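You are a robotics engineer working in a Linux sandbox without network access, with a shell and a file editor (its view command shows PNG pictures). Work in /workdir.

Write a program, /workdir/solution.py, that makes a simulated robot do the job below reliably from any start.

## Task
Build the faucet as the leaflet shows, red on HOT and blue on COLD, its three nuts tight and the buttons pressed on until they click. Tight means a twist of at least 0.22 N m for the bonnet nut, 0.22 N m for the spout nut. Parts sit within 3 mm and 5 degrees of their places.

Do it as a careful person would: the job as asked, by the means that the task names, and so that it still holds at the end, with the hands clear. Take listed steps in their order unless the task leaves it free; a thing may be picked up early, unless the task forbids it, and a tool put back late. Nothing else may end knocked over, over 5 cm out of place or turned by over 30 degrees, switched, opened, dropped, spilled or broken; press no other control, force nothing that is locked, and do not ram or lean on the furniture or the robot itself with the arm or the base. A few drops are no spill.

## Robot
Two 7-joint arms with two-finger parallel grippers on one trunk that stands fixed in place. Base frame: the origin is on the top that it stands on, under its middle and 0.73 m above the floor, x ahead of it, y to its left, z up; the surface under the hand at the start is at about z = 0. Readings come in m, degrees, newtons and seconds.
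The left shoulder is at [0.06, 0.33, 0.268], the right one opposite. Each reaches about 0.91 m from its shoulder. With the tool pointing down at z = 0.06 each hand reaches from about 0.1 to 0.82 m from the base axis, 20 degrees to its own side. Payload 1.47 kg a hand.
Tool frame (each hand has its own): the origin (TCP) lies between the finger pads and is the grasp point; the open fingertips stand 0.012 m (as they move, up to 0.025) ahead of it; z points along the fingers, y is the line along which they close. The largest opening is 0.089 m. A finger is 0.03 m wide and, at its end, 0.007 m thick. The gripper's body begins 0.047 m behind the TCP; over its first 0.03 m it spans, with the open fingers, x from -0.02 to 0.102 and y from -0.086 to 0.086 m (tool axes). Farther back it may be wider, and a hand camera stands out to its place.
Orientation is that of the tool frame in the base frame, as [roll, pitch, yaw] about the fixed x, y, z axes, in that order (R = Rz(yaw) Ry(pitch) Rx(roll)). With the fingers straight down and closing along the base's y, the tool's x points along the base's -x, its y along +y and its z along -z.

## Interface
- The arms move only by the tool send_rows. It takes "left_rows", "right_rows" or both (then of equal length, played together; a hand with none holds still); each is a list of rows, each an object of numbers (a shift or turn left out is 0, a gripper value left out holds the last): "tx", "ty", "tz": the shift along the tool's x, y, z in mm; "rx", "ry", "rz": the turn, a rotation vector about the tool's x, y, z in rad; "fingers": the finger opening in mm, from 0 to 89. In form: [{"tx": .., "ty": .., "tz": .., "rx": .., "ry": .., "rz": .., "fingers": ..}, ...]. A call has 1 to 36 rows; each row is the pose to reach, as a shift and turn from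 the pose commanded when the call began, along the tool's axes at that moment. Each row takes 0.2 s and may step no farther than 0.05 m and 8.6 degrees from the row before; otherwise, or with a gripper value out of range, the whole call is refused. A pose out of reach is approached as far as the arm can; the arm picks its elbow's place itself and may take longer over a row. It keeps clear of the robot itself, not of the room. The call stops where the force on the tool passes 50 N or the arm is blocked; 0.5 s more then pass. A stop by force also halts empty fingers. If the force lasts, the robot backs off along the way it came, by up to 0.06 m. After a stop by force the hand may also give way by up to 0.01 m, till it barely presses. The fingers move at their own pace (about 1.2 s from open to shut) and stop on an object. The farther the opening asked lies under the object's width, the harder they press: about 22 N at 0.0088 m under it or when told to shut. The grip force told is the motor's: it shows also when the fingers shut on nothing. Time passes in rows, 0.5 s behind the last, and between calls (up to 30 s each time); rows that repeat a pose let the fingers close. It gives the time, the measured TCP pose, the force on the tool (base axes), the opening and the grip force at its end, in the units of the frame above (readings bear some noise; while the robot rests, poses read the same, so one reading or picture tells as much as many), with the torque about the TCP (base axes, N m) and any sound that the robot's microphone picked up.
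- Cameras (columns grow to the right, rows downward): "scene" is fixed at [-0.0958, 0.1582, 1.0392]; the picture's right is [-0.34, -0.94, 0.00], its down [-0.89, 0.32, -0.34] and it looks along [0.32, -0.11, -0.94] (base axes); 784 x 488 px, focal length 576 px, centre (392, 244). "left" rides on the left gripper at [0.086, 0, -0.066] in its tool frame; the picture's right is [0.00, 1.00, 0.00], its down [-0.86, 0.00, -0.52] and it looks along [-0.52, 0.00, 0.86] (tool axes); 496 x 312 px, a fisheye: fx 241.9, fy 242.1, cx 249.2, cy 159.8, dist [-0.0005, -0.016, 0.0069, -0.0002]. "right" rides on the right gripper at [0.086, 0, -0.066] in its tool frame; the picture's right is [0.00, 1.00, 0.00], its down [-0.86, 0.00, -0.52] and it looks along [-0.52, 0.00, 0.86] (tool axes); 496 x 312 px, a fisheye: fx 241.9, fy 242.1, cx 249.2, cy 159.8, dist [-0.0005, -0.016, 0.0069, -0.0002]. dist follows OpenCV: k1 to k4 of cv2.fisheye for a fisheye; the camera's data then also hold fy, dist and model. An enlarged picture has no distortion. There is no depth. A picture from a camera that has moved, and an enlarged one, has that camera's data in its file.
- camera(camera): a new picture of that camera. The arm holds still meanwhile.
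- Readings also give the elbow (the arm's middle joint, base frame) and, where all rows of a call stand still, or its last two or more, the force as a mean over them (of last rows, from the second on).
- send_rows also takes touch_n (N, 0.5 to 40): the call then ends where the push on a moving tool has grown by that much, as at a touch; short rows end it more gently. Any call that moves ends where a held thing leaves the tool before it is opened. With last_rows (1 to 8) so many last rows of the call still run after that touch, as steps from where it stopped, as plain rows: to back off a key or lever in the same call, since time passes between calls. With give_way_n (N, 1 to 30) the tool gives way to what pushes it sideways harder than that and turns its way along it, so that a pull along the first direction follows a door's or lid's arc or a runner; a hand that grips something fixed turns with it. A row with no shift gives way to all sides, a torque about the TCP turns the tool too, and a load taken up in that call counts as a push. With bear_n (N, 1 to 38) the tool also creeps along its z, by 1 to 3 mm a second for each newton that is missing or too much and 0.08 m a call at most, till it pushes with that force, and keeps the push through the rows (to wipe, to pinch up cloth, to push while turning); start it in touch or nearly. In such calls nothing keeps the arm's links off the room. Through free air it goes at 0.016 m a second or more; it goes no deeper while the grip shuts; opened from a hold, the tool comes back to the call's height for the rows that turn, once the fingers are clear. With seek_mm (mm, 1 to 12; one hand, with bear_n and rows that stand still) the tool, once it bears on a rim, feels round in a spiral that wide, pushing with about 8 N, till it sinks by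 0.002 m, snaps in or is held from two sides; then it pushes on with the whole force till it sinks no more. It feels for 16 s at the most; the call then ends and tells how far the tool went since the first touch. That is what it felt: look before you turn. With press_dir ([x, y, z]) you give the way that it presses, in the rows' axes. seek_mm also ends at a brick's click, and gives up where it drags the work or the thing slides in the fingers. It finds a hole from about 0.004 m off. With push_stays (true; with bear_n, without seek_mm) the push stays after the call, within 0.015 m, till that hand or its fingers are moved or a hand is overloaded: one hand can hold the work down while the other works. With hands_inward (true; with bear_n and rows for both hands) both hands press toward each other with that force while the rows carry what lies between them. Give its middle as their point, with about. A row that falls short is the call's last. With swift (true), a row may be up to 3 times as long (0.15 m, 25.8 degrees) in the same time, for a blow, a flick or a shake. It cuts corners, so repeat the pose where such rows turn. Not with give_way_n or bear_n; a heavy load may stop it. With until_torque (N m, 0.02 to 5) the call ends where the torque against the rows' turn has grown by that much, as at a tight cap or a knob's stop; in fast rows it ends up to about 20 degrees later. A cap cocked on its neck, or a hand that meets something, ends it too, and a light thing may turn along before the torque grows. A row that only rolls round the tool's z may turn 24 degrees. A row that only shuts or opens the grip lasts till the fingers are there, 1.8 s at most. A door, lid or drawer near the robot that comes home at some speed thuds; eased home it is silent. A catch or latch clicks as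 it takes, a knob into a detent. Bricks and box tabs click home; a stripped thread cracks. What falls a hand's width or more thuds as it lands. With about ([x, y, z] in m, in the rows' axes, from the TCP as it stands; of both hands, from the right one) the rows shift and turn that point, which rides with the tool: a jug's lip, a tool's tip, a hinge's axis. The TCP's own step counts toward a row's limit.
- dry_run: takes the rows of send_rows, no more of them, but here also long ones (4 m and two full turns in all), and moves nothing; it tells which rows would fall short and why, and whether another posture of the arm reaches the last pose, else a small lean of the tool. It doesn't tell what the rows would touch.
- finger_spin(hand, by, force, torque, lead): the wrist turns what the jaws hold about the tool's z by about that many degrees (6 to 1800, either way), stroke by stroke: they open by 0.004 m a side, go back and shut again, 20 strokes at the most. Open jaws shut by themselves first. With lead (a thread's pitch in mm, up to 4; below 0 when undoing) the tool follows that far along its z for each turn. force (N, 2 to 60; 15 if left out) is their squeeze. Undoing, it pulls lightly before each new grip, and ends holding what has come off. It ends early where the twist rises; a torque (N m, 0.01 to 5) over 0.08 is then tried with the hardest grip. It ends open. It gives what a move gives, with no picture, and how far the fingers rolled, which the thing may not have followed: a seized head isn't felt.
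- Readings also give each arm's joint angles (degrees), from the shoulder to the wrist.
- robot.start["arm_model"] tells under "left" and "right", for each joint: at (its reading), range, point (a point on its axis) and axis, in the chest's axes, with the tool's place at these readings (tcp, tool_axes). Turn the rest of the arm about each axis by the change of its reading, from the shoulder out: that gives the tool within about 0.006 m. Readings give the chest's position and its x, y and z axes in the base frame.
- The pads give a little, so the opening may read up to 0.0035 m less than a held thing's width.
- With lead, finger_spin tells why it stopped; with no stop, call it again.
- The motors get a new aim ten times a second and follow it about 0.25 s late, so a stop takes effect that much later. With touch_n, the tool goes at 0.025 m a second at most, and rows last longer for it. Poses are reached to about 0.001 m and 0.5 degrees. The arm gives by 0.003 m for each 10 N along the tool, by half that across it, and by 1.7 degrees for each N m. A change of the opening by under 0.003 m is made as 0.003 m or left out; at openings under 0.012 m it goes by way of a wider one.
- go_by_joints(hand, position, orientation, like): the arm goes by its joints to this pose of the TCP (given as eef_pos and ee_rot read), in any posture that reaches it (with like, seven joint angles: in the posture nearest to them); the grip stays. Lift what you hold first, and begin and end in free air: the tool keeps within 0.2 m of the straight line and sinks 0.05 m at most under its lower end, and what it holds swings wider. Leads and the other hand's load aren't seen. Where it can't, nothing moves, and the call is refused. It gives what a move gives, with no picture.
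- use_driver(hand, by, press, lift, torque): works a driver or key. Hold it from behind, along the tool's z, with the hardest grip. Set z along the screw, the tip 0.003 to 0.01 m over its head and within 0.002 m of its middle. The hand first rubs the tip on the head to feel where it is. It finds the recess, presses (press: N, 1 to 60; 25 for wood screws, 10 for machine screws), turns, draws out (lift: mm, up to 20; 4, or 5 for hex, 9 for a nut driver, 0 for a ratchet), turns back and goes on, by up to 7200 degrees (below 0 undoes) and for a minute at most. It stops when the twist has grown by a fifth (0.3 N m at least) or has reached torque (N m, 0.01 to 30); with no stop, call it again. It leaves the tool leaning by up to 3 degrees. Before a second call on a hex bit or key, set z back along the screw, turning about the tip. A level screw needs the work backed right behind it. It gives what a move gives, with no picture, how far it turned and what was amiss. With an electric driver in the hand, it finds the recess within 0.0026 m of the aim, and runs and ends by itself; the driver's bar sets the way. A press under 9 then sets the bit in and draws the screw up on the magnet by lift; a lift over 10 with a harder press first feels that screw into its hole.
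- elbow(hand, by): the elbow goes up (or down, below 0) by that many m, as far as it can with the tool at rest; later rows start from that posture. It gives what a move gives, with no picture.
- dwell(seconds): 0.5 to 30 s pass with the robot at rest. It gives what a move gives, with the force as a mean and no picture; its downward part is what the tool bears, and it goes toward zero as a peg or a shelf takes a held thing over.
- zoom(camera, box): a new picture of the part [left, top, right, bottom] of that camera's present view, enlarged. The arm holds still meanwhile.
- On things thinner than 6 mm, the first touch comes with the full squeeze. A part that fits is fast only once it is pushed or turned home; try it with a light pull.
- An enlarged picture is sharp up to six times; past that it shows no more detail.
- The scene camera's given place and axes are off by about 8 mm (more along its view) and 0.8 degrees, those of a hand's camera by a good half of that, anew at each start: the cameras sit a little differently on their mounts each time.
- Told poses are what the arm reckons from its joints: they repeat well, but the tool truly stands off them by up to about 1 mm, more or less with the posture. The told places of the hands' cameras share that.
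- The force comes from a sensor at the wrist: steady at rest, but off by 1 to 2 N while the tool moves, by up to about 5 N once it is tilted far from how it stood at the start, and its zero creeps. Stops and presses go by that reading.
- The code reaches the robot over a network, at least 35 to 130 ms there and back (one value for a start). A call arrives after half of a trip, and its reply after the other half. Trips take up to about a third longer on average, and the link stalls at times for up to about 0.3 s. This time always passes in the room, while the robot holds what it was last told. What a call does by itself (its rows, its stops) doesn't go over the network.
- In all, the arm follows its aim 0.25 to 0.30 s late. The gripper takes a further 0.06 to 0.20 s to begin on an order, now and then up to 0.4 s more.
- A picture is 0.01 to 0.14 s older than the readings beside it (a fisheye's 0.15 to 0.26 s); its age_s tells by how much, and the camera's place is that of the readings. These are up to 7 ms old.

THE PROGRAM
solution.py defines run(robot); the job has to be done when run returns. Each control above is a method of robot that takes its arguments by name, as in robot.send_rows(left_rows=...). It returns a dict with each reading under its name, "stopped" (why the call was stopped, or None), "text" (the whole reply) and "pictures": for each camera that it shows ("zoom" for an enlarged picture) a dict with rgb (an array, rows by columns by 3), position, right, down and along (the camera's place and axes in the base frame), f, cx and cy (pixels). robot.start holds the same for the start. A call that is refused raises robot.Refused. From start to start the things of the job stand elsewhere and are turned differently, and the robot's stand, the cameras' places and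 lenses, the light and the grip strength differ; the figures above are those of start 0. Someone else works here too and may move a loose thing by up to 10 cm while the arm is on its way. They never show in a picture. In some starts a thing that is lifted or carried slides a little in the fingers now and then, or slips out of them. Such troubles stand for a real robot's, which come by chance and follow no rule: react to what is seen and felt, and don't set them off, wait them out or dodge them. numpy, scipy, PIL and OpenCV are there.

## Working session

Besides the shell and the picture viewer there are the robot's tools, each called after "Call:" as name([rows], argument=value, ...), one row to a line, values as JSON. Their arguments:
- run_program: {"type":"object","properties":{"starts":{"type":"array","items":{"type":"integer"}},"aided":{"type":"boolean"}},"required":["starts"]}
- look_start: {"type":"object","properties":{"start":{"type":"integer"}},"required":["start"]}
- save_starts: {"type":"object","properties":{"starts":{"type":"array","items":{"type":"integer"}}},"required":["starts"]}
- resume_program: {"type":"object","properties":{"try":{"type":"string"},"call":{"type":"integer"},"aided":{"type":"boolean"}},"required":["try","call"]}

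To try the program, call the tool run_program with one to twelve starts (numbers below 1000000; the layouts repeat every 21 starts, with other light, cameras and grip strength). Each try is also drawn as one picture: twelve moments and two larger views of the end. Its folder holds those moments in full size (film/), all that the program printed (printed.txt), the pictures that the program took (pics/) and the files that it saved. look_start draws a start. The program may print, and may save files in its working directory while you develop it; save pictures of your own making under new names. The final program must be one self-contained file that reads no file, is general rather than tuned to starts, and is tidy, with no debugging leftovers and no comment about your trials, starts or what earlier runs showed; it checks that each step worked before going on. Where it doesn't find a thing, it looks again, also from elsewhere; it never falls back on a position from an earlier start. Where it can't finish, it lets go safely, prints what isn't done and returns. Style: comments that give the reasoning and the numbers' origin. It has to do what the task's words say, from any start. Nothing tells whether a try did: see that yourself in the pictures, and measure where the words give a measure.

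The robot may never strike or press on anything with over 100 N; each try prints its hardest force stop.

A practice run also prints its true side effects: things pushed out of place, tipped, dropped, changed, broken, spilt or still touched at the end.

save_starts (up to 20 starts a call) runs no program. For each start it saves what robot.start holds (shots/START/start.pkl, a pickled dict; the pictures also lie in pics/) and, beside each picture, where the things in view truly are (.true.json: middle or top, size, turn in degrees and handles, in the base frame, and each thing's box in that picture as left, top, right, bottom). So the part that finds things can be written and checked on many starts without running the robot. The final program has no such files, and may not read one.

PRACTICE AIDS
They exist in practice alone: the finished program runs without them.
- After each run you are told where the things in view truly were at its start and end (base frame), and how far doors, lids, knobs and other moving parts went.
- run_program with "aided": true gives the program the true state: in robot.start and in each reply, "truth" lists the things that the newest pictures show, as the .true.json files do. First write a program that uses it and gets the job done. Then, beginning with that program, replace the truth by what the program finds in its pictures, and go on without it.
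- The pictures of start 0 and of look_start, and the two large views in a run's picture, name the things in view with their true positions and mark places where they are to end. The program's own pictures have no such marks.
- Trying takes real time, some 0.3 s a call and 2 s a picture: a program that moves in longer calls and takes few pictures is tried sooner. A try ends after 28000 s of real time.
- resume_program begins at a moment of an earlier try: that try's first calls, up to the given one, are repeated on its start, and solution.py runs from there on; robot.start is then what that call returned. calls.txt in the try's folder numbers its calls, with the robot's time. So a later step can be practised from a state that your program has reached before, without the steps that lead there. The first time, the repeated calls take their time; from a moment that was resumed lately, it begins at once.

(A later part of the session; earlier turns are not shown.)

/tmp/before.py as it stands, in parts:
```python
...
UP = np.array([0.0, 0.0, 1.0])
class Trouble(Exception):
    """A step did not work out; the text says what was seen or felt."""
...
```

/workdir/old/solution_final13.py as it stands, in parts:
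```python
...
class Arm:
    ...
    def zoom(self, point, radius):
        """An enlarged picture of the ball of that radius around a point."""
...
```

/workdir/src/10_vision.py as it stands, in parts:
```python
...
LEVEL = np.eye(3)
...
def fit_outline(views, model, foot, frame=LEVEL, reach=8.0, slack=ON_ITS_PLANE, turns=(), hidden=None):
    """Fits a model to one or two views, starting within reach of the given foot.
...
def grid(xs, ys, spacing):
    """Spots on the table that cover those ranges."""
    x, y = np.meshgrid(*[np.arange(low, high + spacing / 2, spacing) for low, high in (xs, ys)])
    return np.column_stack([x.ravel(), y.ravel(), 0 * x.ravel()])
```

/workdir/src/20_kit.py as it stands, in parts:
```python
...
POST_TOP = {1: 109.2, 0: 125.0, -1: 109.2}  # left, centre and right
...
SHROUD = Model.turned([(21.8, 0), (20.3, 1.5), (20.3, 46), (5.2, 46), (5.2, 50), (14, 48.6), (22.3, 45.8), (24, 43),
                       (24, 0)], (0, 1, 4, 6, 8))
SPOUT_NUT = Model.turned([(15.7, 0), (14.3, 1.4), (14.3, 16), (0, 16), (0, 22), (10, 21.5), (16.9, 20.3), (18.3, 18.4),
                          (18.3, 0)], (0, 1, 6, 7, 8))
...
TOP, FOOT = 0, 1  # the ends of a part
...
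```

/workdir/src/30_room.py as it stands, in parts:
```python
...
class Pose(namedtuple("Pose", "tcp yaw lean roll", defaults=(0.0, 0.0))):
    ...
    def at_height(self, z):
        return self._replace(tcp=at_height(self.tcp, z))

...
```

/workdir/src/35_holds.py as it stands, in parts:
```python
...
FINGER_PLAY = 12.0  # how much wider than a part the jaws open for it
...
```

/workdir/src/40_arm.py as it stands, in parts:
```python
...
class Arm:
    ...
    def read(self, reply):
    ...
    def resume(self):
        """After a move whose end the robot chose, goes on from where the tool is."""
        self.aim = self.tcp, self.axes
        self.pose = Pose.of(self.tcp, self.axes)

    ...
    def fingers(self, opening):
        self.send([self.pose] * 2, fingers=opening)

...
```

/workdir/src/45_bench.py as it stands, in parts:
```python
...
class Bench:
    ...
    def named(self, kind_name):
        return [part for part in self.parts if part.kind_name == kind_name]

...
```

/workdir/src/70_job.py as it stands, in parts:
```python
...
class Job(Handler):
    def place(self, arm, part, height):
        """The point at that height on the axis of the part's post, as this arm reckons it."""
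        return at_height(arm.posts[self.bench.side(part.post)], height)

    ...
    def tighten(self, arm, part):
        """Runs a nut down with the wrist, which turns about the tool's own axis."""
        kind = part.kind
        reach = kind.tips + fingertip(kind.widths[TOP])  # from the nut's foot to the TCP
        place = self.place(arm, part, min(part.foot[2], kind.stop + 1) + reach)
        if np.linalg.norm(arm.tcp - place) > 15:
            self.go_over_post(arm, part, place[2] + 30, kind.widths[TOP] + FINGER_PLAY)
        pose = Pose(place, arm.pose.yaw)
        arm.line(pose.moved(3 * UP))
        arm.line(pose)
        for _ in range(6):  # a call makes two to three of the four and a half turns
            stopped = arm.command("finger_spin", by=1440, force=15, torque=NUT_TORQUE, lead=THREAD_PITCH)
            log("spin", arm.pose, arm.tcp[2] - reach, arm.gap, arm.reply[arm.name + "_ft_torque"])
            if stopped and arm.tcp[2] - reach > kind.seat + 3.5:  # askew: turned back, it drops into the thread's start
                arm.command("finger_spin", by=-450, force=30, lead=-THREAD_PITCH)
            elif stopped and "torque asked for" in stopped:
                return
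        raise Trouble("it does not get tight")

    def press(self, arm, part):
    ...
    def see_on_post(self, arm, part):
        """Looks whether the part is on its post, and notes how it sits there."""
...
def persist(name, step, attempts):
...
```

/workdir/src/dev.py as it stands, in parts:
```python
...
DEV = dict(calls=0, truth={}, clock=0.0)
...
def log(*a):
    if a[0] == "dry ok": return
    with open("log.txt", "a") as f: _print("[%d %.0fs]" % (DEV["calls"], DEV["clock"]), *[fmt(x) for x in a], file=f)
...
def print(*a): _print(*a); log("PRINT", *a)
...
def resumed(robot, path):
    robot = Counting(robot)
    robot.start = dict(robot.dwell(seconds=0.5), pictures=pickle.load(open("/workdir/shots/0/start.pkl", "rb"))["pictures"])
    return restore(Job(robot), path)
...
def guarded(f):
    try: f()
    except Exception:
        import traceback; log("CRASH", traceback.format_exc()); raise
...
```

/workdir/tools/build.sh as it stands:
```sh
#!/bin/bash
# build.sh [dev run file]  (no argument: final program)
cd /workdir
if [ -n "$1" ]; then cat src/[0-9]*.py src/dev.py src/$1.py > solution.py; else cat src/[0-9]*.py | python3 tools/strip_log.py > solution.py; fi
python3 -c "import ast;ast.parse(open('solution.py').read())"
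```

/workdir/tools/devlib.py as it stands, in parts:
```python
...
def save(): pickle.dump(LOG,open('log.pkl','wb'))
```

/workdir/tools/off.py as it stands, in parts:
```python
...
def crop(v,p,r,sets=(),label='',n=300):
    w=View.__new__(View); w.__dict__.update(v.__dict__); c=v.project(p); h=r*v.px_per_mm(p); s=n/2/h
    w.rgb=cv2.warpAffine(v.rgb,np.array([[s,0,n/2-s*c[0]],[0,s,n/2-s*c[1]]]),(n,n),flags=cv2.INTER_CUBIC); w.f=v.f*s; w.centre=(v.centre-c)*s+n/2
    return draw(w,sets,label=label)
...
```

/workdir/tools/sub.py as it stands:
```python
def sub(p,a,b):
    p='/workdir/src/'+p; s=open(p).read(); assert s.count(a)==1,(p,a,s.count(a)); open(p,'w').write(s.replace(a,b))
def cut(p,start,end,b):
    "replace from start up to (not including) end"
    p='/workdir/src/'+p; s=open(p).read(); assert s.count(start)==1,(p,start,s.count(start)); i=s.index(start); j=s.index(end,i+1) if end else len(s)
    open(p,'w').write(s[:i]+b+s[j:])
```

View /workdir/runs/058_start247/film.png

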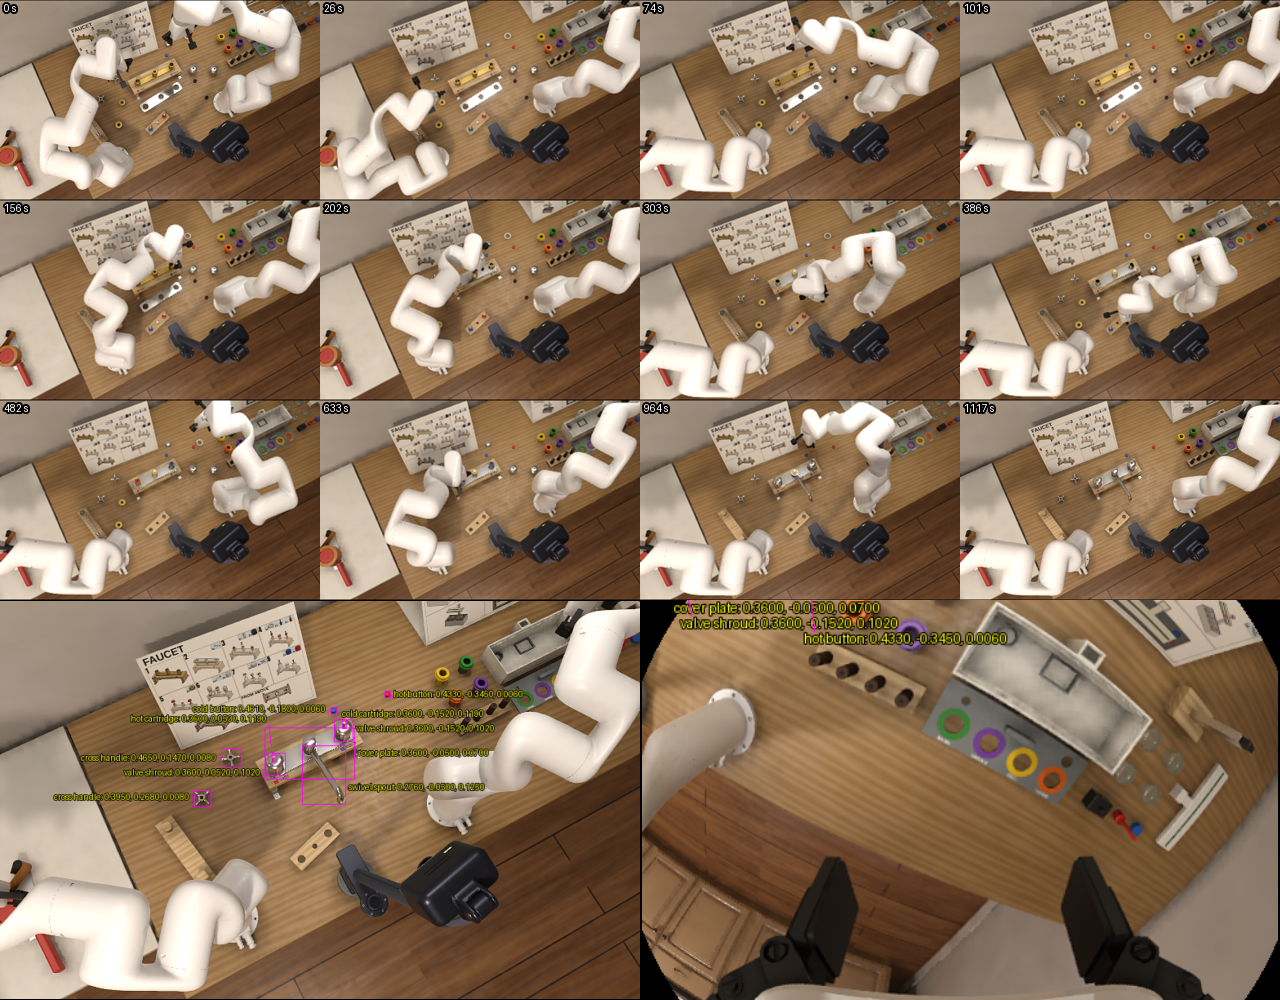

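```bash
cd /workdir
grep -n -v "dry_run" runs/058_start247/calls.txt | tail -95 | awk -F: '{print $2}' | tr '\n' ';'; echo; ls runs/058_start247/pics | tail -16; ls runs/058_start247/film
```

```text
399 830.2 s send_rows;400 830.3 s zoom;401 833.3 s send_rows;402 836.5 s send_rows;403 838.0 s send_rows;404 839.6 s send_rows;406 845.1 s send_rows;407 845.2 s zoom;408 846.6 s send_rows;409 854.2 s send_rows;410 854.3 s zoom;411 856.3 s send_rows;413 858.0 s send_rows;414 859.0 s send_rows;415 866.8 s send_rows;416 873.0 s send_rows;417 874.4 s send_rows;419 881.5 s send_rows;420 882.5 s send_rows;423 886.0 s send_rows;424 886.0 s zoom;425 887.8 s elbow;428 888.9 s send_rows;429 889.0 s zoom;430 891.5 s send_rows;431 894.5 s send_rows;432 896.0 s send_rows;433 897.6 s send_rows;434 898.8 s elbow;436 902.9 s send_rows;437 902.9 s zoom;438 904.2 s send_rows;439 912.0 s send_rows;440 915.8 s send_rows;441 916.9 s send_rows;443 918.4 s send_rows;444 918.4 s zoom;447 923.2 s send_rows;448 923.3 s zoom;451 925.4 s send_rows;452 925.5 s zoom;453 928.0 s send_rows;454 931.4 s send_rows;455 933.2 s send_rows;456 934.8 s send_rows;458 938.7 s send_rows;459 938.8 s zoom;460 940.2 s send_rows;461 948.0 s send_rows;462 951.8 s send_rows;463 953.0 s send_rows;465 954.6 s send_rows;466 954.7 s zoom;469 958.2 s send_rows;470 958.2 s zoom;471 960.7 s send_rows;472 962.9 s send_rows;473 964.4 s send_rows;474 966.0 s send_rows;476 969.5 s send_rows;477 969.6 s zoom;478 970.8 s send_rows;479 973.2 s send_rows;480 975.0 s send_rows;481 976.0 s send_rows;482 977.0 s send_rows;483 1046.5 s finger_spin;484 1075.3 s finger_spin;485 1077.4 s finger_spin;486 1079.5 s finger_spin;487 1081.6 s finger_spin;488 1083.7 s finger_spin;489 1085.8 s finger_spin;490 1087.8 s finger_spin;491 1089.9 s finger_spin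;492 1092.0 s finger_spin;493 1094.1 s finger_spin;494 1095.1 s send_rows;495 1096.0 s send_rows;496 1097.0 s send_rows;497 1098.0 s send_rows;498 1098.8 s send_rows;499 1099.9 s send_rows;500 1100.9 s send_rows;501 1101.9 s send_rows;502 1102.9 s send_rows;503 1103.7 s send_rows;504 1104.7 s send_rows;505 1105.7 s send_rows;506 1106.6 s send_rows;507 1107.6 s send_rows;508 1108.5 s send_rows;510 1114.3 s send_rows;511 1115.2 s elbow;512 1117.3 s send_rows;
481_zoom.json
481_zoom.png
489_zoom.json
489_zoom.png
493_zoom.json
493_zoom.png
497_zoom.json
497_zoom.png
504_zoom.json
504_zoom.png
511_zoom.json
511_zoom.png
515_zoom.json
515_zoom.png
523_zoom.json
523_zoom.png
00_0s.png
01_26s.png
02_74s.png
03_101s.png
04_156s.png
05_202s.png
06_303s.png
07_386s.png
08_482s.png
09_633s.png
10_964s.png
11_1117s.png
```

```bash
cd /workdir; ls -ld --time-style=full-iso runs/0[45]*  | awk '{print $7,$9}' | cut -c1-8,19- | tail -75 | tr '\n' ';'; echo; for d in runs/058_*; do echo $d $(stat -c %y $d/solution.py | cut -c12-19) $(stat -c %y $d/calls.txt | cut -c12-19); done; grep -h -A1 "reply" runs/057_start238/log.txt | grep -A1 -i "roll\|twist\|torque" | cut -c1-330 | head -14
```

```text
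04:13:57 runs/041_start112;04:27:35 runs/041_start113;04:38:52 runs/042_start113;04:40:17 runs/043_start113;04:44:48 runs/044_start113;05:00:04 runs/045_start105;05:24:06 runs/045_start114;05:32:45 runs/045_start115;05:24:09 runs/045_start116;05:24:14 runs/045_start117;05:23:08 runs/045_start118;05:34:27 runs/045_start119;04:49:34 runs/045_start120;05:14:11 runs/045_start121;05:23:02 runs/045_start122;05:34:05 runs/045_start123;05:26:38 runs/045_start124;06:32:48 runs/046_start123;06:49:57 runs/047_start124;06:56:44 runs/048_start121;06:59:04 runs/049_start121;07:03:48 runs/050_start121;07:05:18 runs/051_start121;07:07:50 runs/052_start121;08:27:30 runs/053_start126;08:00:21 runs/053_start127;10:02:26 runs/053_start128;08:15:49 runs/053_start129;07:48:43 runs/053_start130;09:51:24 runs/053_start132;11:18:50 runs/054_start132;11:55:36 runs/055_start20;11:53:03 runs/055_start210;11:56:36 runs/055_start211;11:53:30 runs/055_start212;11:53:36 runs/055_start213;11:54:56 runs/055_start214;11:54:04 runs/055_start215;11:53:27 runs/055_start216;11:52:37 runs/055_start217;11:53:14 runs/055_start218;12:41:07 runs/056_start219;12:39:15 runs/056_start220;12:44:56 runs/056_start221;12:43:23 runs/056_start222;12:43:21 runs/056_start223;12:37:23 runs/056_start224;12:38:35 runs/056_start225;12:37:26 runs/056_start226;12:37:21 runs/056_start227;12:22:41 runs/056_start228;12:38:33 runs/056_start229;12:38:27 runs/056_start230;13:35:51 runs/057_start231;13:39:31 runs/057_start232;13:35:03 runs/057_start233;13:53:40 runs/057_start234;13:39:38 runs/057_start235;13:40:33 runs/057_start236;13:35:43 runs/057_start237;13:35:09 runs/057_start238;13:35:58 runs/057_start239;13:38:01 runs/057_start240;13:42:03 runs/057_start241;13:39:17 runs/057_start249;14:47:16 runs/058_start242;14:39:52 runs/058_start243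;14:45:26 runs/058_start244;15:30:43 runs/058_start245;14:42:44 runs/058_start246;14:38:43 runs/058_start247;14:49:36 runs/058_start248;14:44:04 runs/058_start250;14:44:02 runs/058_start251;14:41:10 runs/058_start252;
runs/058_start242 14:04:31 00:00:00
runs/058_start243 14:02:47 00:00:00
runs/058_start244 14:02:47 00:00:00
runs/058_start245 14:05:10 00:00:00
runs/058_start246 14:05:12 00:00:00
runs/058_start247 14:04:26 00:00:00
runs/058_start248 14:04:27 00:00:00
runs/058_start250 14:04:32 00:00:00
runs/058_start251 14:02:45 00:00:00
runs/058_start252 14:02:46 00:00:00
[268 478s]    reply (fingers rolled: 1040.0 strokes: 7)
[268 478s] spin ([360.5  52.3 130.8] 170.50 0.00 0.90) 103.78 58.50 (-0.09 -0.09 0.01)
[269 525s]    reply (fingers rolled: 413.0 strokes: 5 stopped: the twist at the wrist rose to the torque asked for)
[269 525s] spin ([360.5  52.1 128.3] -24.30 0.20 -0.60) 101.28 58.50 (-0.05 -0.06 0.02)
--
[289 620s]    reply (fingers rolled: 1080.0 strokes: 7)
[289 620s] spin ([ 360.7 -152.3  130.2] 115.00 0.60 -0.10) 103.18 57.30 (-0.06 -0.04 0.01)
[290 667s]    reply (fingers rolled: 363.0 strokes: 5 stopped: the twist at the wrist rose to the torque asked for)
[290 667s] spin ([ 360.3 -152.   129.1] -86.70 -0.70 0.10) 102.08 57.30 (-0.09 -0.06 0.00)
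--
[387 909s]    reply (fingers rolled: 1060.0 strokes: 7)
[387 909s] spin ([359.4 -48.9 150.2] -115.00 -0.10 -0.30) 118.09 54.00 (-0.01 0.00 0.02)
[388 970s]    reply (fingers rolled: 501.0 strokes: 7)
[388 970s] spin ([360.2 -48.4 147.6] 22.40 -0.10 0.10) 115.49 54.50 (-0.05 -0.04 0.02)
```

```bash
cd /workdir; python3 - <<'E'
from PIL import Image
ims=[Image.open('runs/058_start247/pics/%d_zoom.png'%n).convert('RGB').resize((400,400)) for n in (515,523)]
f=Image.open('runs/058_start247/film/11_1117s.png').convert('RGB'); print(f.size)
ims.append(f.crop((240,90,400,250)).resize((400,400),Image.LANCZOS))
s=Image.new('RGB',(1200,400))
for k,i in enumerate(ims): s.paste(i,(400*k,0))
s.save('v/a.png')
E
for d in runs/05[5-7]_*; do awk -v d=$(basename $d) '/===== /{p=$4" "$5} /\] spin /{ if(p=="spout nut"){ printf "%s %s | ", $1, $0 ; print ""} }' $d/log.txt | cut -c8-140 | sed "s/^/$(basename $d) /"; done | awk '{print $1,$3,$(NF-7),$(NF-6),$(NF-5),$(NF-4),$(NF-3),$(NF-2),$(NF-1)}' | head -0; grep -h "\] spin " runs/057_*/log.txt | cut -c1-140 | tail -40
```

```text
(640, 400)
[290 574s] spin ([362.1  52.5 127.7] -18.40 -0.40 0.10) 100.63 58.40 (-0.03 0.07 0.02)
[310 669s] spin ([ 362.  -150.8  127.8] 115.00 -0.60 -0.20) 100.78 57.10 (-0.06 0.04 0.01)
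[311 715s] spin ([ 361.7 -151.7  125.9] -78.40 0.70 -0.00) 98.88 56.50 (-0.05 0.03 0.01)
[398 946s] spin ([360.9 -49.4 151.6] 145.10 -0.90 0.40) 119.53 54.00 (-0.05 0.06 0.01)
[399 995s] spin ([361.1 -48.8 149.3] -99.80 0.70 0.20) 117.23 53.60 (-0.06 0.02 0.01)
[268 478s] spin ([360.5  52.3 130.8] 170.50 0.00 0.90) 103.78 58.50 (-0.09 -0.09 0.01)
[269 525s] spin ([360.5  52.1 128.3] -24.30 0.20 -0.60) 101.28 58.50 (-0.05 -0.06 0.02)
[289 620s] spin ([ 360.7 -152.3  130.2] 115.00 0.60 -0.10) 103.18 57.30 (-0.06 -0.04 0.01)
[290 667s] spin ([ 360.3 -152.   129.1] -86.70 -0.70 0.10) 102.08 57.30 (-0.09 -0.06 0.00)
[387 909s] spin ([359.4 -48.9 150.2] -115.00 -0.10 -0.30) 118.09 54.00 (-0.01 0.00 0.02)
[388 970s] spin ([360.2 -48.4 147.6] 22.40 -0.10 0.10) 115.49 54.50 (-0.05 -0.04 0.02)
[389 983s] spin ([359.3 -48.5 147.6] 19.40 -0.10 0.00) 115.49 54.00 (-0.04 0.04 0.01)
[299 557s] spin ([309.6 104.4 129.3] 165.10 -0.40 0.40) 102.29 58.50 (0.01 0.09 0.00)
[300 616s] spin ([308.8 104.1 128. ] -19.50 0.70 -0.50) 100.99 58.90 (0.00 0.07 0.00)
[322 720s] spin ([ 309.7 -101.1  131.7] 104.60 -0.00 0.00) 104.66 58.10 (0.01 0.11 0.00)
[323 768s] spin ([ 309.7 -100.7  130.4] -117.30 -0.30 -0.20) 103.36 58.10 (0.05 0.13 0.00)
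[432 1034s] spin ([309.1   0.4 150.1] -105.50 -0.20 0.90) 117.99 55.40 (0.02 -0.01 0.01)
[433 1095s] spin ([308.7  -0.1 147.1] 17.00 0.70 -0.70) 114.99 54.20 (-0.02 0.03 0.03)
[434 1107s] spin ([308.9  -0.1 147. ] 17.10 0.70 -0.60) 114.89 54.20 (-0.01 -0.02 0.03)
[315 567s] spin ([310.  102.  128.5] 159.70 -0.10 0.30) 101.49 58.00 (0.00 -0.05 0.03)
[316 614s] spin ([309.7 101.9 127. ] -36.90 0.40 -0.00) 99.99 57.50 (0.03 0.01 0.02)
[337 717s] spin ([ 309.9 -102.9  130.5] 104.10 0.00 0.40) 103.46 57.30 (0.03 -0.01 0.03)
[338 755s] spin ([ 310.4 -102.   129.2] 170.70 0.20 -0.20) 102.16 57.30 (0.01 0.01 0.04)
[465 1080s] spin ([309.8   0.1 150.9] -105.20 0.20 -0.70) 118.74 54.50 (-0.03 0.03 0.01)
[466 1118s] spin ([309.6   0.4 148.6] -46.70 -0.30 -0.30) 116.44 54.00 (-0.03 0.03 0.00)
[353 664s] spin ([310.2 101.3 128.6] -86.80 -0.30 1.00) 101.53 57.30 (0.04 -0.02 0.00)
[354 711s] spin ([310.2 101.4 126.9] 86.99 1.00 -0.60) 99.83 57.30 (0.09 -0.05 0.00)
[377 818s] spin ([ 308.4 -102.5  131.6] 110.10 0.40 -0.40) 104.57 57.30 (-0.03 -0.02 -0.01)
[378 864s] spin ([ 308.5 -102.8  130.8] -79.40 0.00 0.50) 103.77 57.30 (-0.03 -0.01 -0.01)
[503 1198s] spin ([308.   -1.1 151.4] 154.40 -0.60 -0.60) 119.29 54.70 (0.01 0.02 -0.01)
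[504 1246s] spin ([307.5  -1.5 148.8] -111.21 -0.80 0.90) 116.69 55.20 (-0.04 0.00 0.00)
[523 1282s] spin ([308.6  -0.8 148.8] -92.20 0.10 0.00) 116.64 55.20 (0.01 0.04 0.01)
[539 1317s] spin ([308.8  -0.3 149.2] -110.30 0.10 0.00) 117.09 55.20 (-0.01 0.04 0.01)
[283 526s] spin ([310.3 102.8 129.4] 159.50 0.10 0.80) 102.37 57.10 (-0.07 0.04 -0.01)
[284 575s] spin ([310.  102.8 126.9] -34.70 0.30 -0.30) 99.87 57.10 (-0.08 0.06 -0.01)
[304 672s] spin ([ 310.8 -101.6  130.9] 103.70 -0.60 -0.20) 103.85 57.10 (-0.10 0.02 -0.01)
[305 710s] spin ([ 310.2 -101.1  129.3] 177.90 -0.20 0.40) 102.25 57.10 (-0.10 0.05 0.01)
[418 1010s] spin ([309.9   1.9 152.8] -145.00 -0.10 -0.20) 120.69 54.10 (-0.06 0.06 0.01)
[419 1057s] spin ([309.6   1.4 151.2] 26.80 -0.10 -0.40) 119.09 54.10 (-0.06 0.07 0.02)
[440 1097s] spin ([309.2   0.8 148.8] 85.40 0.10 -0.00) 116.69 54.10 (-0.03 0.10 0.02)
```

View /workdir/v/a.png

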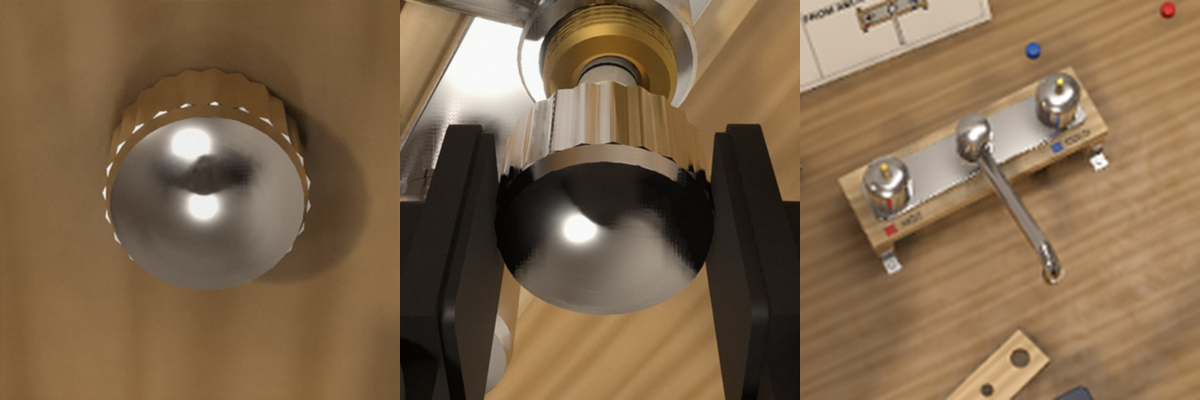

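```bash
cd /workdir; cmp solution.py old/solution_final13.py && echo saved; cat > solution.py <<'E'
def show(tag, r):
    print(tag, {k: r[k] for k in ("right_eef_pos", "right_ee_rot", "right_contact_force", "right_ft_torque", "right_finger_gap", "right_finger_force", "right_joint angles", "stopped")})
    print("   ", [l for l in r["text"].split("\n") if not l.startswith(("left_", "right_", "chest", "clock"))])
def run(robot):
    show("484", robot.start)
    robot.zoom(camera="right", box=[150, 60, 350, 260])
    show("485", robot.finger_spin(hand="right", by=-450, force=30, lead=-1.5))
    robot.zoom(camera="right", box=[150, 60, 350, 260])
    show("486", robot.finger_spin(hand="right", by=1440, force=15, torque=0.32, lead=1.5))
    show("487", robot.finger_spin(hand="right", by=-450, force=30, lead=-1.5))
E
```

```text
saved
```

Call:
resume_program(try="058_start247", call=484)

```text
start 247: the program ran to its end; ended at 1082 s after 5 calls; force stops 0; side effects: faucet crown is still touched; picture: runs/059_start247/film.png
truly, at the start (base frame, m): cover plate middle [0.251, -0.031, 0.007], turned -85.0 degrees; valve seal middle [0.245, -0.246, 0.007], turned -124.0 degrees; hot cartridge middle [0.143, 0.008, 0.037], turned -73.0 degrees; valve shroud middle [0.304, -0.264, 0.025], turned -99.0 degrees; cross handle middle [0.465, 0.147, 0.008], turned -106.0 degrees; valve seal middle [0.13, -0.254, 0.007], turned -57.0 degrees; cold cartridge middle [0.114, 0.104, 0.037], turned -73.0 degrees; valve shroud middle [0.246, -0.366, 0.025], turned -93.0 degrees; cross handle middle [0.395, 0.268, 0.008], turned -67.0 degrees; spray diverter middle [0.128, 0.056, 0.022], turned -73.0 degrees; bearing ring middle [0.512, -0.35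, 0.004], turned -79.0 degrees; swivel spout middle [0.278, 0.369, 0.056], turned -80.0 degrees; bonnet nut middle [0.321, 0.174, 0.009], turned -86.0 degrees; hot button middle [0.433, -0.345, 0.006], turned -74.0 degrees; bonnet nut middle [0.217, 0.244, 0.009], turned -62.0 degrees; cold button middle [0.461, -0.18, 0.006], turned -64.0 degrees
truly, at the end (base frame, m): cover plate middle [0.36, -0.05, 0.07], turned -90.0 degrees; valve seal middle [0.36, 0.051, 0.08], turned -85.0 degrees; hot cartridge middle [0.36, 0.053, 0.119], turned -99.0 degrees; valve shroud middle [0.36, 0.052, 0.102], turned -64.0 degrees; cross handle middle [0.465, 0.147, 0.008], turned -106.0 degrees; valve seal middle [0.361, -0.152, 0.08], turned -36.0 degrees; cold cartridge middle [0.36, -0.152, 0.119], turned -54.0 degrees; valve shroud middle [0.36, -0.152, 0.102], turned -69.0 degrees; cross handle middle [0.395, 0.268, 0.008], turned -67.0 degrees; spray diverter middle [0.359, -0.05, 0.116], turned -49.0 degrees; bearing ring middle [0.36, -0.05, 0.081], turned 122.0 degrees; swivel spout middle [0.276, -0.05, 0.125], turned -91.0 degrees; bonnet nut middle [0.36, -0.152, 0.109], turned -178.0 degrees; hot button middle [0.433, -0.345, 0.006], turned -74.0 degrees; bonnet nut middle [0.36, 0.052, 0.109], turned -92.0 degrees; cold button middle [0.461, -0.18, 0.006], turned -64.0 degrees
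484 {'right_eef_pos': [0.3595, -0.0477, 0.1658], 'right_ee_rot': [-179.9, 0.2, 42.5], 'right_contact_force': [0.6, -0.1, 0.3], 'right_ft_torque': [0.01, 0.12, 0.0], 'right_finger_gap': 0.0, 'right_finger_force': 22.2, 'right_joint angles': [15.3, -7.1, 27.5, 134.7, 4.4, 51.9, -2.6], 'stopped': 'the grip shut on nothing'}
    ['fingers rolled: 41.0', 'strokes: 1', 'stopped: the grip shut on nothing']
485 {'right_eef_pos': [0.3595, -0.0477, 0.1658], 'right_ee_rot': [-179.9, 0.2, 42.5], 'right_contact_force': [0.8, -0.1, 0.2], 'right_ft_torque': [0.01, 0.12, 0.0], 'right_finger_gap': 0.0, 'right_finger_force': 22.8, 'right_joint angles': [15.3, -7.1, 27.5, 134.7, 4.4, 51.9, -2.6], 'stopped': 'the jaws are shut, and hold nothing'}
    ['fingers rolled: 0.0', 'strokes: 0', 'stopped: the jaws are shut, and hold nothing']
486 {'right_eef_pos': [0.3595, -0.0477, 0.1658], 'right_ee_rot': [-179.9, 0.2, 42.5], 'right_contact_force': [0.8, -0.1, 0.3], 'right_ft_torque': [0.02, 0.13, 0.0], 'right_finger_gap': 0.0, 'right_finger_force': 22.9, 'right_joint angles': [15.3, -7.1, 27.5, 134.7, 4.4, 51.9, -2.6], 'stopped': 'the jaws are shut, and hold nothing'}
    ['fingers rolled: 0.0', 'strokes: 0', 'stopped: the jaws are shut, and hold nothing']
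487 {'right_eef_pos': [0.3595, -0.0477, 0.1658], 'right_ee_rot': [-179.9, 0.2, 42.5], 'right_contact_force': [0.7, -0.1, 0.3], 'right_ft_torque': [0.01, 0.12, 0.0], 'right_finger_gap': 0.0, 'right_finger_force': 23.2, 'right_joint angles': [15.3, -7.1, 27.5, 134.7, 4.4, 51.9, -2.6], 'stopped': 'the jaws are shut, and hold nothing'}
    ['fingers rolled: 0.0', 'strokes: 0', 'stopped: the jaws are shut, and hold nothing']
```

```bash
cd /workdir; cp old/solution_final13.py solution.py; ls runs/059*/pics
```

```text
533_zoom.json
533_zoom.png
535_zoom.json
535_zoom.png
```

View /workdir/runs/059_start247/pics/533_zoom.png

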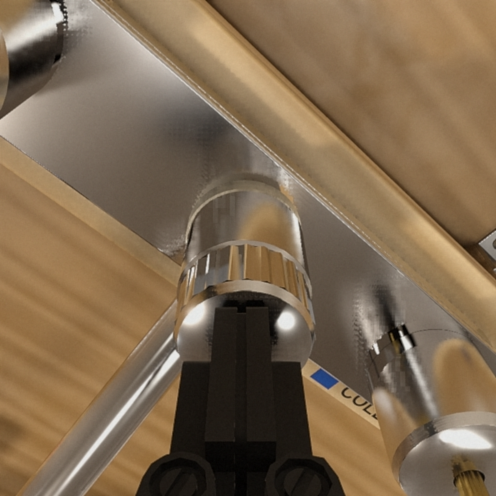

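```bash
cd /workdir; cat tools/rs.sh; sed -n 33,86p src/dev.py; grep -n "FINGER_PLAY =" src/*.py; grep -n "def working_yaw" -A6 src/*.py; grep -n "def lose" -A8 src/20_kit.py; grep -n "^SPOUT_NUT" -A3 src/*.py; grep -h "lowered spout nut" runs/05[5-7]*/log.txt | awk '{sub(/force.*/,""); print $NF}' | tr '\n' ' '
```

```text
#!/bin/bash
# rs.sh run state last_part_index [attempts]: builds a program that carries on from that state up to a part
cat > /workdir/src/dev_x.py <<F
def run(robot):
    job = resumed(robot, '/workdir/runs/$1/state_$2.pkl')
    def go():
        try:
            for part in job.bench.parts[:$3]:
                for arm in job.arms: arm.heard = ""
                persist("the " + part.name, lambda: job.fit(part), ${4:-4})
        except Trouble as t: print("Giving up:", t)
        log("END", [truth_of(p) for p in job.bench.parts[:$3][-2:]])
    guarded(go)
F
/workdir/tools/build.sh dev_x
class Counting:
    def __init__(self, robot): self.r = robot; self.start = robot.start; self.Refused = robot.Refused
    def __getattr__(self, name):
        def call(**kw):
            DEV["calls"] += 1; out = getattr(self.r, name)(**kw)
            if out.get("truth"): DEV["latest"] = out["truth"]
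            DEV["clock"] = out.get("clock", DEV["clock"])
            return out
        return call
def keep(tag, kind, view, *rest):
    d = dict(view.__dict__); d.pop("fields"); d["rgb"] = cv2.imencode(".png", view.rgb[..., ::-1])[1]
    with open("kept.pkl", "ab") as f: pickle.dump((DEV["calls"], tag, kind, d, rest), f)
def keep_all(tag, kind, views, *rest):
    for v in views: keep(tag, kind, v, *rest)
def packed(v):
    d = dict(v.__dict__); d["fields"] = {}; d["rgb"] = cv2.imencode(".png", v.rgb)[1]; return d
def unpacked(d):
    v = View.__new__(View); v.__dict__.update(d); v.rgb = cv2.imdecode(d["rgb"], 1); return v
def save_state(job):
    if not os.path.exists("first.pkl"): pickle.dump({(a.name, s): [packed(v) for v in vs] for (a, s), vs in job.first_views.items()}, open("first.pkl", "wb"))
    P = job.bench.parts
    st = dict(bench={k: v for k, v in job.bench.__dict__.items() if k != "parts"}, parts=[{k: v for k, v in p.__dict__.items() if k != "kind"} for p in P],
              arms=[dict(mount=a.mount, parked=a.parked, gains=a.gains, posts=a.posts, lens=a.lens, bias=a.bias, heard=a.heard) for a in job.arms],
              holds=[a.hold and (P.index(a.hold.part), tuple(a.hold[1:])) for a in job.arms], calls=DEV["calls"])
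    pickle.dump(st, open("state_%d.pkl" % DEV["calls"], "wb"))
def restore(job, path):
    st = pickle.load(open(path, "rb")); job.bench.__dict__.update(st["bench"]); DEV["calls"] += st["calls"]
    for p, d in zip(job.bench.parts, st["parts"]): p.__dict__.update(d)
    for a, d, h in zip(job.arms, st["arms"], st["holds"]):
        a.__dict__.update(d); a.hold = h and Hold(job.bench.parts[h[0]], *(h[1] + (h[1][2] + 12,))[:6]); a.read(a.reply); a.resume()
    names = {a.name: a for a in job.arms}
    if not job.bench.margins: job.bench.mark_margins()
    job.first_views = {(names[n], s): [unpacked(d) for d in ds] for (n, s), ds in pickle.load(open(os.path.dirname(path) + "/first.pkl", "rb")).items()}
    return job
def resumed(robot, path):
    robot = Counting(robot)
    robot.start = dict(robot.dwell(seconds=0.5), pictures=pickle.load(open("/workdir/shots/0/start.pkl", "rb"))["pictures"])
    return restore(Job(robot), path)
_fit, _run = Job.fit, run
def fit(self, part):
    if part.done: return
    save_state(self); log("=====", part.name, "cpu", time.process_time()); return _fit(self, part)
Job.fit = fit
def guarded(f):
    try: f()
    except Exception:
        import traceback; log("CRASH", traceback.format_exc()); raise
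def carry_on(robot, path, upto=99):
    job = resumed(robot, path); job.survey = lambda: None
    def go():
        try: job.build()
        except Trouble as t: print("Giving up:", t)
        job.withdraw()
    guarded(go)
src/35_holds.py:6:FINGER_PLAY = 12.0  # how much wider than a part the jaws open for it
src/55_look.py:49:    def working_yaw(self, arm):
src/55_look.py-50-        """At the stand the camera faces along it, away from the arm: clear of spout and leaflet."""
src/55_look.py-51-        return bearing(self.bench.frame[:, 0]) - 90 * arm.side
src/55_look.py-52-
src/55_look.py-53-    def calibrate(self, arm):
src/55_look.py-54-        """Finds the camera's mounting error and the posts, from views of the posts all round."""
src/55_look.py-55-        sides, sights = list(POST_TOP), []
126:    def lose(self, near):
127-        self.foot, self.last_place, self.on_post = None, near, False
128-
129-    @property
130-    def axis(self):
131-        return self.frame[:, 2]
132-
133-    @property
134-    def middle(self):
src/20_kit.py:53:SPOUT_NUT = Model.turned([(15.7, 0), (14.3, 1.4), (14.3, 16), (0, 16), (0, 22), (10, 21.5), (16.9, 20.3), (18.3, 18.4),
src/20_kit.py-54-                          (18.3, 0)], (0, 1, 6, 7, 8))
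src/20_kit.py-55-BUTTON = Model.turned([(5.8, 0), (4.6, 1.2), (4.6, 8), (0, 8), (0, 12), (7, 12), (8.5, 9.8), (8.5, 0)], (0, 1, 5, 6, 7))
src/20_kit.py-56-
122.9] 123.2] 123.3] 123.1] 123.2] 122.1] 123.1] 124.1] 122.9] 123.5] 123.3] 122.8] 122.8] 123.1] 122.9] 123.3] 123.4] 123.1] 122.7] 123.1] 123.3] 122.7] 123.2] 123.1] 123.5] 123.3] 123.1] 123.6] 122.2] ] 123.1] 123.6] 124.2] 
```

```bash
cd /workdir; python3 - <<'E'
exec(open('tools/sub.py').read())
sub('70_job.py','''            if stopped and arm.tcp[2] - reach > kind.seat + 3.5:  # askew''','''            if arm.gap < kind.widths[TOP] / 2:  # the jaws have crept up and off it
                break
            if stopped and arm.tcp[2] - reach > kind.seat + 3.5:  # askew''')
sub('70_job.py','''        raise Trouble("it does not get tight")
''','''        arm.fingers(kind.widths[TOP] + FINGER_PLAY)
        self.see_on_post(arm, part)  # for the next attempt to take hold of it as far down as it has got
        raise Trouble("it does not get tight")
''')
E
S=$(grep "===== spout nut" runs/056_start226/log.txt | tail -1 | sed 's/^\[\([0-9]*\) .*/\1/'); echo $S; ls runs/056_start226/state_$S.pkl
cat > src/dev_x.py <<F
def run(robot):
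    job = resumed(robot, '/workdir/runs/056_start226/state_$S.pkl')
    left, arm = job.arms
    for a in job.arms:
        a.mount = np.zeros(6); a.gains = np.ones(3); a.bias = np.zeros(3); a.read(a.reply); a.resume()
    left.parked, arm.parked = True, False
    arm.posts = {s: np.array([360.0, -49.5 + 102 * s, POST_TOP[s]]) for s in (-1, 0, 1)}
    (nut,) = job.bench.named("spout nut")
    nut.foot, nut.frame, nut.on_post = job.place(arm, nut, 123.2), LEVEL, True
    skip, line, measure = [2], arm.line, job.measure_on_post
    def skipping(*a, **k):
        if skip[0]: skip[0] -= 1
        else: line(*a, **k)
    arm.line = skipping
    def measured(arm, part, frame):
        spot = at_height(arm.posts[-1], 77)
        fit = fit_outline([arm.zoom(spot + 30 * UP, 45)], SHROUD, spot, LEVEL, 9, np.diag([5, 5, 0.1]))
        shift = at_height(fit.foot - spot, 0); log("uncalibrated by", fit.score, shift)
        posts = arm.posts; arm.posts = {s: p + shift for s, p in posts.items()}
        out = measure(arm, part, frame); arm.posts = posts
        return out._replace(foot=out.foot - shift)
    job.measure_on_post = measured
    job.square_spout = lambda arm, nut: True
    job.find = lambda part: 1 / 0
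    def go():
        try: persist("the " + nut.name, lambda: job.fit(nut), 3)
        except Trouble as t: print("Giving up:", t)
        log("END", nut.done)
    guarded(go)
F
tools/build.sh dev_x; grep -n "def tighten" -A24 src/70_job.py | cut -c1-140
```

```text
380
runs/056_start226/state_380.pkl
86:    def tighten(self, arm, part):
87-        """Runs a nut down with the wrist, which turns about the tool's own axis."""
88-        kind = part.kind
89-        reach = kind.tips + fingertip(kind.widths[TOP])  # from the nut's foot to the TCP
90-        place = self.place(arm, part, min(part.foot[2], kind.stop + 1) + reach)
91-        if np.linalg.norm(arm.tcp - place) > 15:
92-            self.go_over_post(arm, part, place[2] + 30, kind.widths[TOP] + FINGER_PLAY)
93-        pose = Pose(place, arm.pose.yaw)
94-        arm.line(pose.moved(3 * UP))
95-        arm.line(pose)
96-        for _ in range(6):  # a call makes two to three of the four and a half turns
97-            stopped = arm.command("finger_spin", by=1440, force=15, torque=NUT_TORQUE, lead=THREAD_PITCH)
98-            log("spin", arm.pose, arm.tcp[2] - reach, arm.gap, arm.reply[arm.name + "_ft_torque"])
99-            if arm.gap < kind.widths[TOP] / 2:  # the jaws have crept up and off it
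100-                break
101-            if stopped and arm.tcp[2] - reach > kind.seat + 3.5:  # askew: turned back, it drops into the thread's start
102-                arm.command("finger_spin", by=-450, force=30, lead=-THREAD_PITCH)
103-            elif stopped and "torque asked for" in stopped:
104-                return
105-        arm.fingers(kind.widths[TOP] + FINGER_PLAY)
106-        self.see_on_post(arm, part)  # for the next attempt to take hold of it as far down as it has got
107-        raise Trouble("it does not get tight")
108-
109-    def press(self, arm, part):
110-        """Pushes a part home with the fingertips; tells whether it then feels seated."""
```

Call:
resume_program(try="058_start247", call=484)

```text
start 247: the program crashed; ended at 1083 s after 11 calls; force stops 0; side effects: none; picture: runs/060_start247/film.png
truly, at the start (base frame, m): cover plate middle [0.251, -0.031, 0.007], turned -85.0 degrees; valve seal middle [0.245, -0.246, 0.007], turned -124.0 degrees; hot cartridge middle [0.143, 0.008, 0.037], turned -73.0 degrees; valve shroud middle [0.304, -0.264, 0.025], turned -99.0 degrees; cross handle middle [0.465, 0.147, 0.008], turned -106.0 degrees; valve seal middle [0.13, -0.254, 0.007], turned -57.0 degrees; cold cartridge middle [0.114, 0.104, 0.037], turned -73.0 degrees; valve shroud middle [0.246, -0.366, 0.025], turned -93.0 degrees; cross handle middle [0.395, 0.268, 0.008], turned -67.0 degrees; spray diverter middle [0.128, 0.056, 0.022], turned -73.0 degrees; bearing ring middle [0.512, -0.35, 0.004], turned -79.0 degrees; swivel spout middle [0.278, 0.369, 0.056], turned -80.0 degrees; bonnet nut middle [0.321, 0.174, 0.009], turned -86.0 degrees; hot button middle [0.433, -0.345, 0.006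], turned -74.0 degrees; bonnet nut middle [0.217, 0.244, 0.009], turned -62.0 degrees; cold button middle [0.461, -0.18, 0.006], turned -64.0 degrees
truly, at the end (base frame, m): cover plate middle [0.36, -0.05, 0.07], turned -90.0 degrees; hot cartridge middle [0.36, 0.053, 0.119], turned -99.0 degrees; valve shroud middle [0.36, 0.052, 0.102], turned -64.0 degrees; cross handle middle [0.465, 0.147, 0.008], turned -106.0 degrees; cold cartridge middle [0.36, -0.152, 0.119], turned -54.0 degrees; valve shroud middle [0.36, -0.152, 0.102], turned -69.0 degrees; cross handle middle [0.395, 0.268, 0.008], turned -67.0 degrees; bearing ring middle [0.36, -0.05, 0.081], turned 122.0 degrees; swivel spout middle [0.276, -0.05, 0.125], turned -91.0 degrees; hot button middle [0.433, -0.345, 0.006], turned -74.0 degrees; cold button middle [0.461, -0.18, 0.006], turned -64.0 degrees; spout nut middle [0.36, -0.05, 0.129], turned 138.0 degrees; leaflet middle [0.633, 0.045, 0.133], turned -95.0 degrees; cartridge holder middle [0.128, 0.056, 0.01], turned -73.0 degrees; red tape gun middle [0.294, 0.8, 0.029], turned 5.0 degrees
Trouble with the spout nut: it does not get tight
Traceback (most recent call last):
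  File "solution.py", line 2477, in run
    guarded(go)
    ~~~~~~~^^^^
  File "solution.py", line 2439, in guarded
    try: f()
         ~^^
  File "solution.py", line 2474, in go
    try: persist("the " + nut.name, lambda: job.fit(nut), 3)
         ~~~~~~~^^^^^^^^^^^^^^^^^^^^^^^^^^^^^^^^^^^^^^^^^^^^
  File "solution.py", line 2347, in persist
    return step()
  File "solution.py", line 2474, in <lambda>
    try: persist("the " + nut.name, lambda: job.fit(nut), 3)
                                            ~~~~~~~^^^^^
  File "solution.py", line 2436, in fit
    save_state(self); log("=====", part.name, "cpu", time.process_time()); return _fit(self, part)
                                                                                  ~~~~^^^^^^^^^^^^
  File "solution.py", line 2317, in fit
    self.find(part)
    ~~~~~~~~~^^^^^^
  File "solution.py", line 2472, in <lambda>
    job.find = lambda part: 1 / 0
                            ~~^~~
ZeroDivisionError: division by zero
```

```bash
cd /workdir; cp old/solution_final13.py solution.py; cat runs/060*/log.txt | cut -c1-260
```

```text
[381 1076s] ===== spout nut cpu 0.65
[382 1079s]    reply (fingers rolled: 0.0 strokes: 0 stopped: the jaws are shut, and hold nothing)
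[382 1079s] spin ([359.5 -47.7 165.8] 42.50 -0.20 0.10) 133.69 0.00 (0.00 0.12 0.00)
[386 1082s] uncalibrated by 0.27 [-2.6  8.2  0. ]
[387 1082s] on post spout nut 0.27 [ 2.  -3.7  3.4] best (0.27 [359.5 -45.  120.4]) yaw 0.00 ()
[387 1082s] PRINT Trouble with the spout nut: it does not get tight
[387 1082s] ===== spout nut cpu 0.87
[390 1083s] uncalibrated by 0.21 [-1.7  8.9  0. ]
[391 1083s] on post spout nut 0.21 [ 2.2 -2.5  2.4] best (0.21 [360.6 -43.1 119.4]) yaw 0.00 ()
[391 1083s] CRASH Traceback (most recent call last):
  File "solution.py", line 2439, in guarded
    try: f()
         ~^^
  File "solution.py", line 2474, in go
    try: persist("the " + nut.name, lambda: job.fit(nut), 3)
         ~~~~~~~^^^^^^^^^^^^^^^^^^^^^^^^^^^^^^^^^^^^^^^^^^^^
  File "solution.py", line 2347, in persist
    return step()
  File "solution.py", line 2474, in <lambda>
    try: persist("the " + nut.name, lambda: job.fit(nut), 3)
                                            ~~~~~~~^^^^^
  File "solution.py", line 2436, in fit
    save_state(self); log("=====", part.name, "cpu", time.process_time()); return _fit(self, part)
                                                                                  ~~~~^^^^^^^^^^^^
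  File "solution.py", line 2317, in fit
    self.find(part)
    ~~~~~~~~~^^^^^^
  File "solution.py", line 2472, in <lambda>
    job.find = lambda part: 1 / 0
                            ~~^~~
ZeroDivisionError: division by zero
```

```bash
cd /workdir; python3 - <<'E'
s=open('src/dev_x.py').read()
a=s.index("        spot = at_height(arm.posts[-1], 77)"); b=s.index("        posts = arm.posts;")
s=s[:a]+'''        if "shift" not in DEV:
            spot = at_height(arm.posts[0], 118); view = arm.zoom(spot + 20 * UP, 40)
            fits = [fit_outline([view], SPOUT_NUT, spot + d, LEVEL, 2, np.diag([1, 1, 0.05])) for d in grid((-6, 6), (-6, 6), 3)]
            fit = max(fits, key=by_score); DEV["shift"] = at_height(fit.foot - spot, 0); log("uncalibrated by", fit.score, DEV["shift"])
        shift = DEV["shift"]
'''+s[b:]
s=s.replace("    job.find = lambda part: 1 / 0\n","    def nofind(part): raise Trouble('no search in this test')\n    job.find = nofind\n")
open('src/dev_x.py','w').write(s)
E
tools/build.sh dev_x
```

```text
(no output)
```

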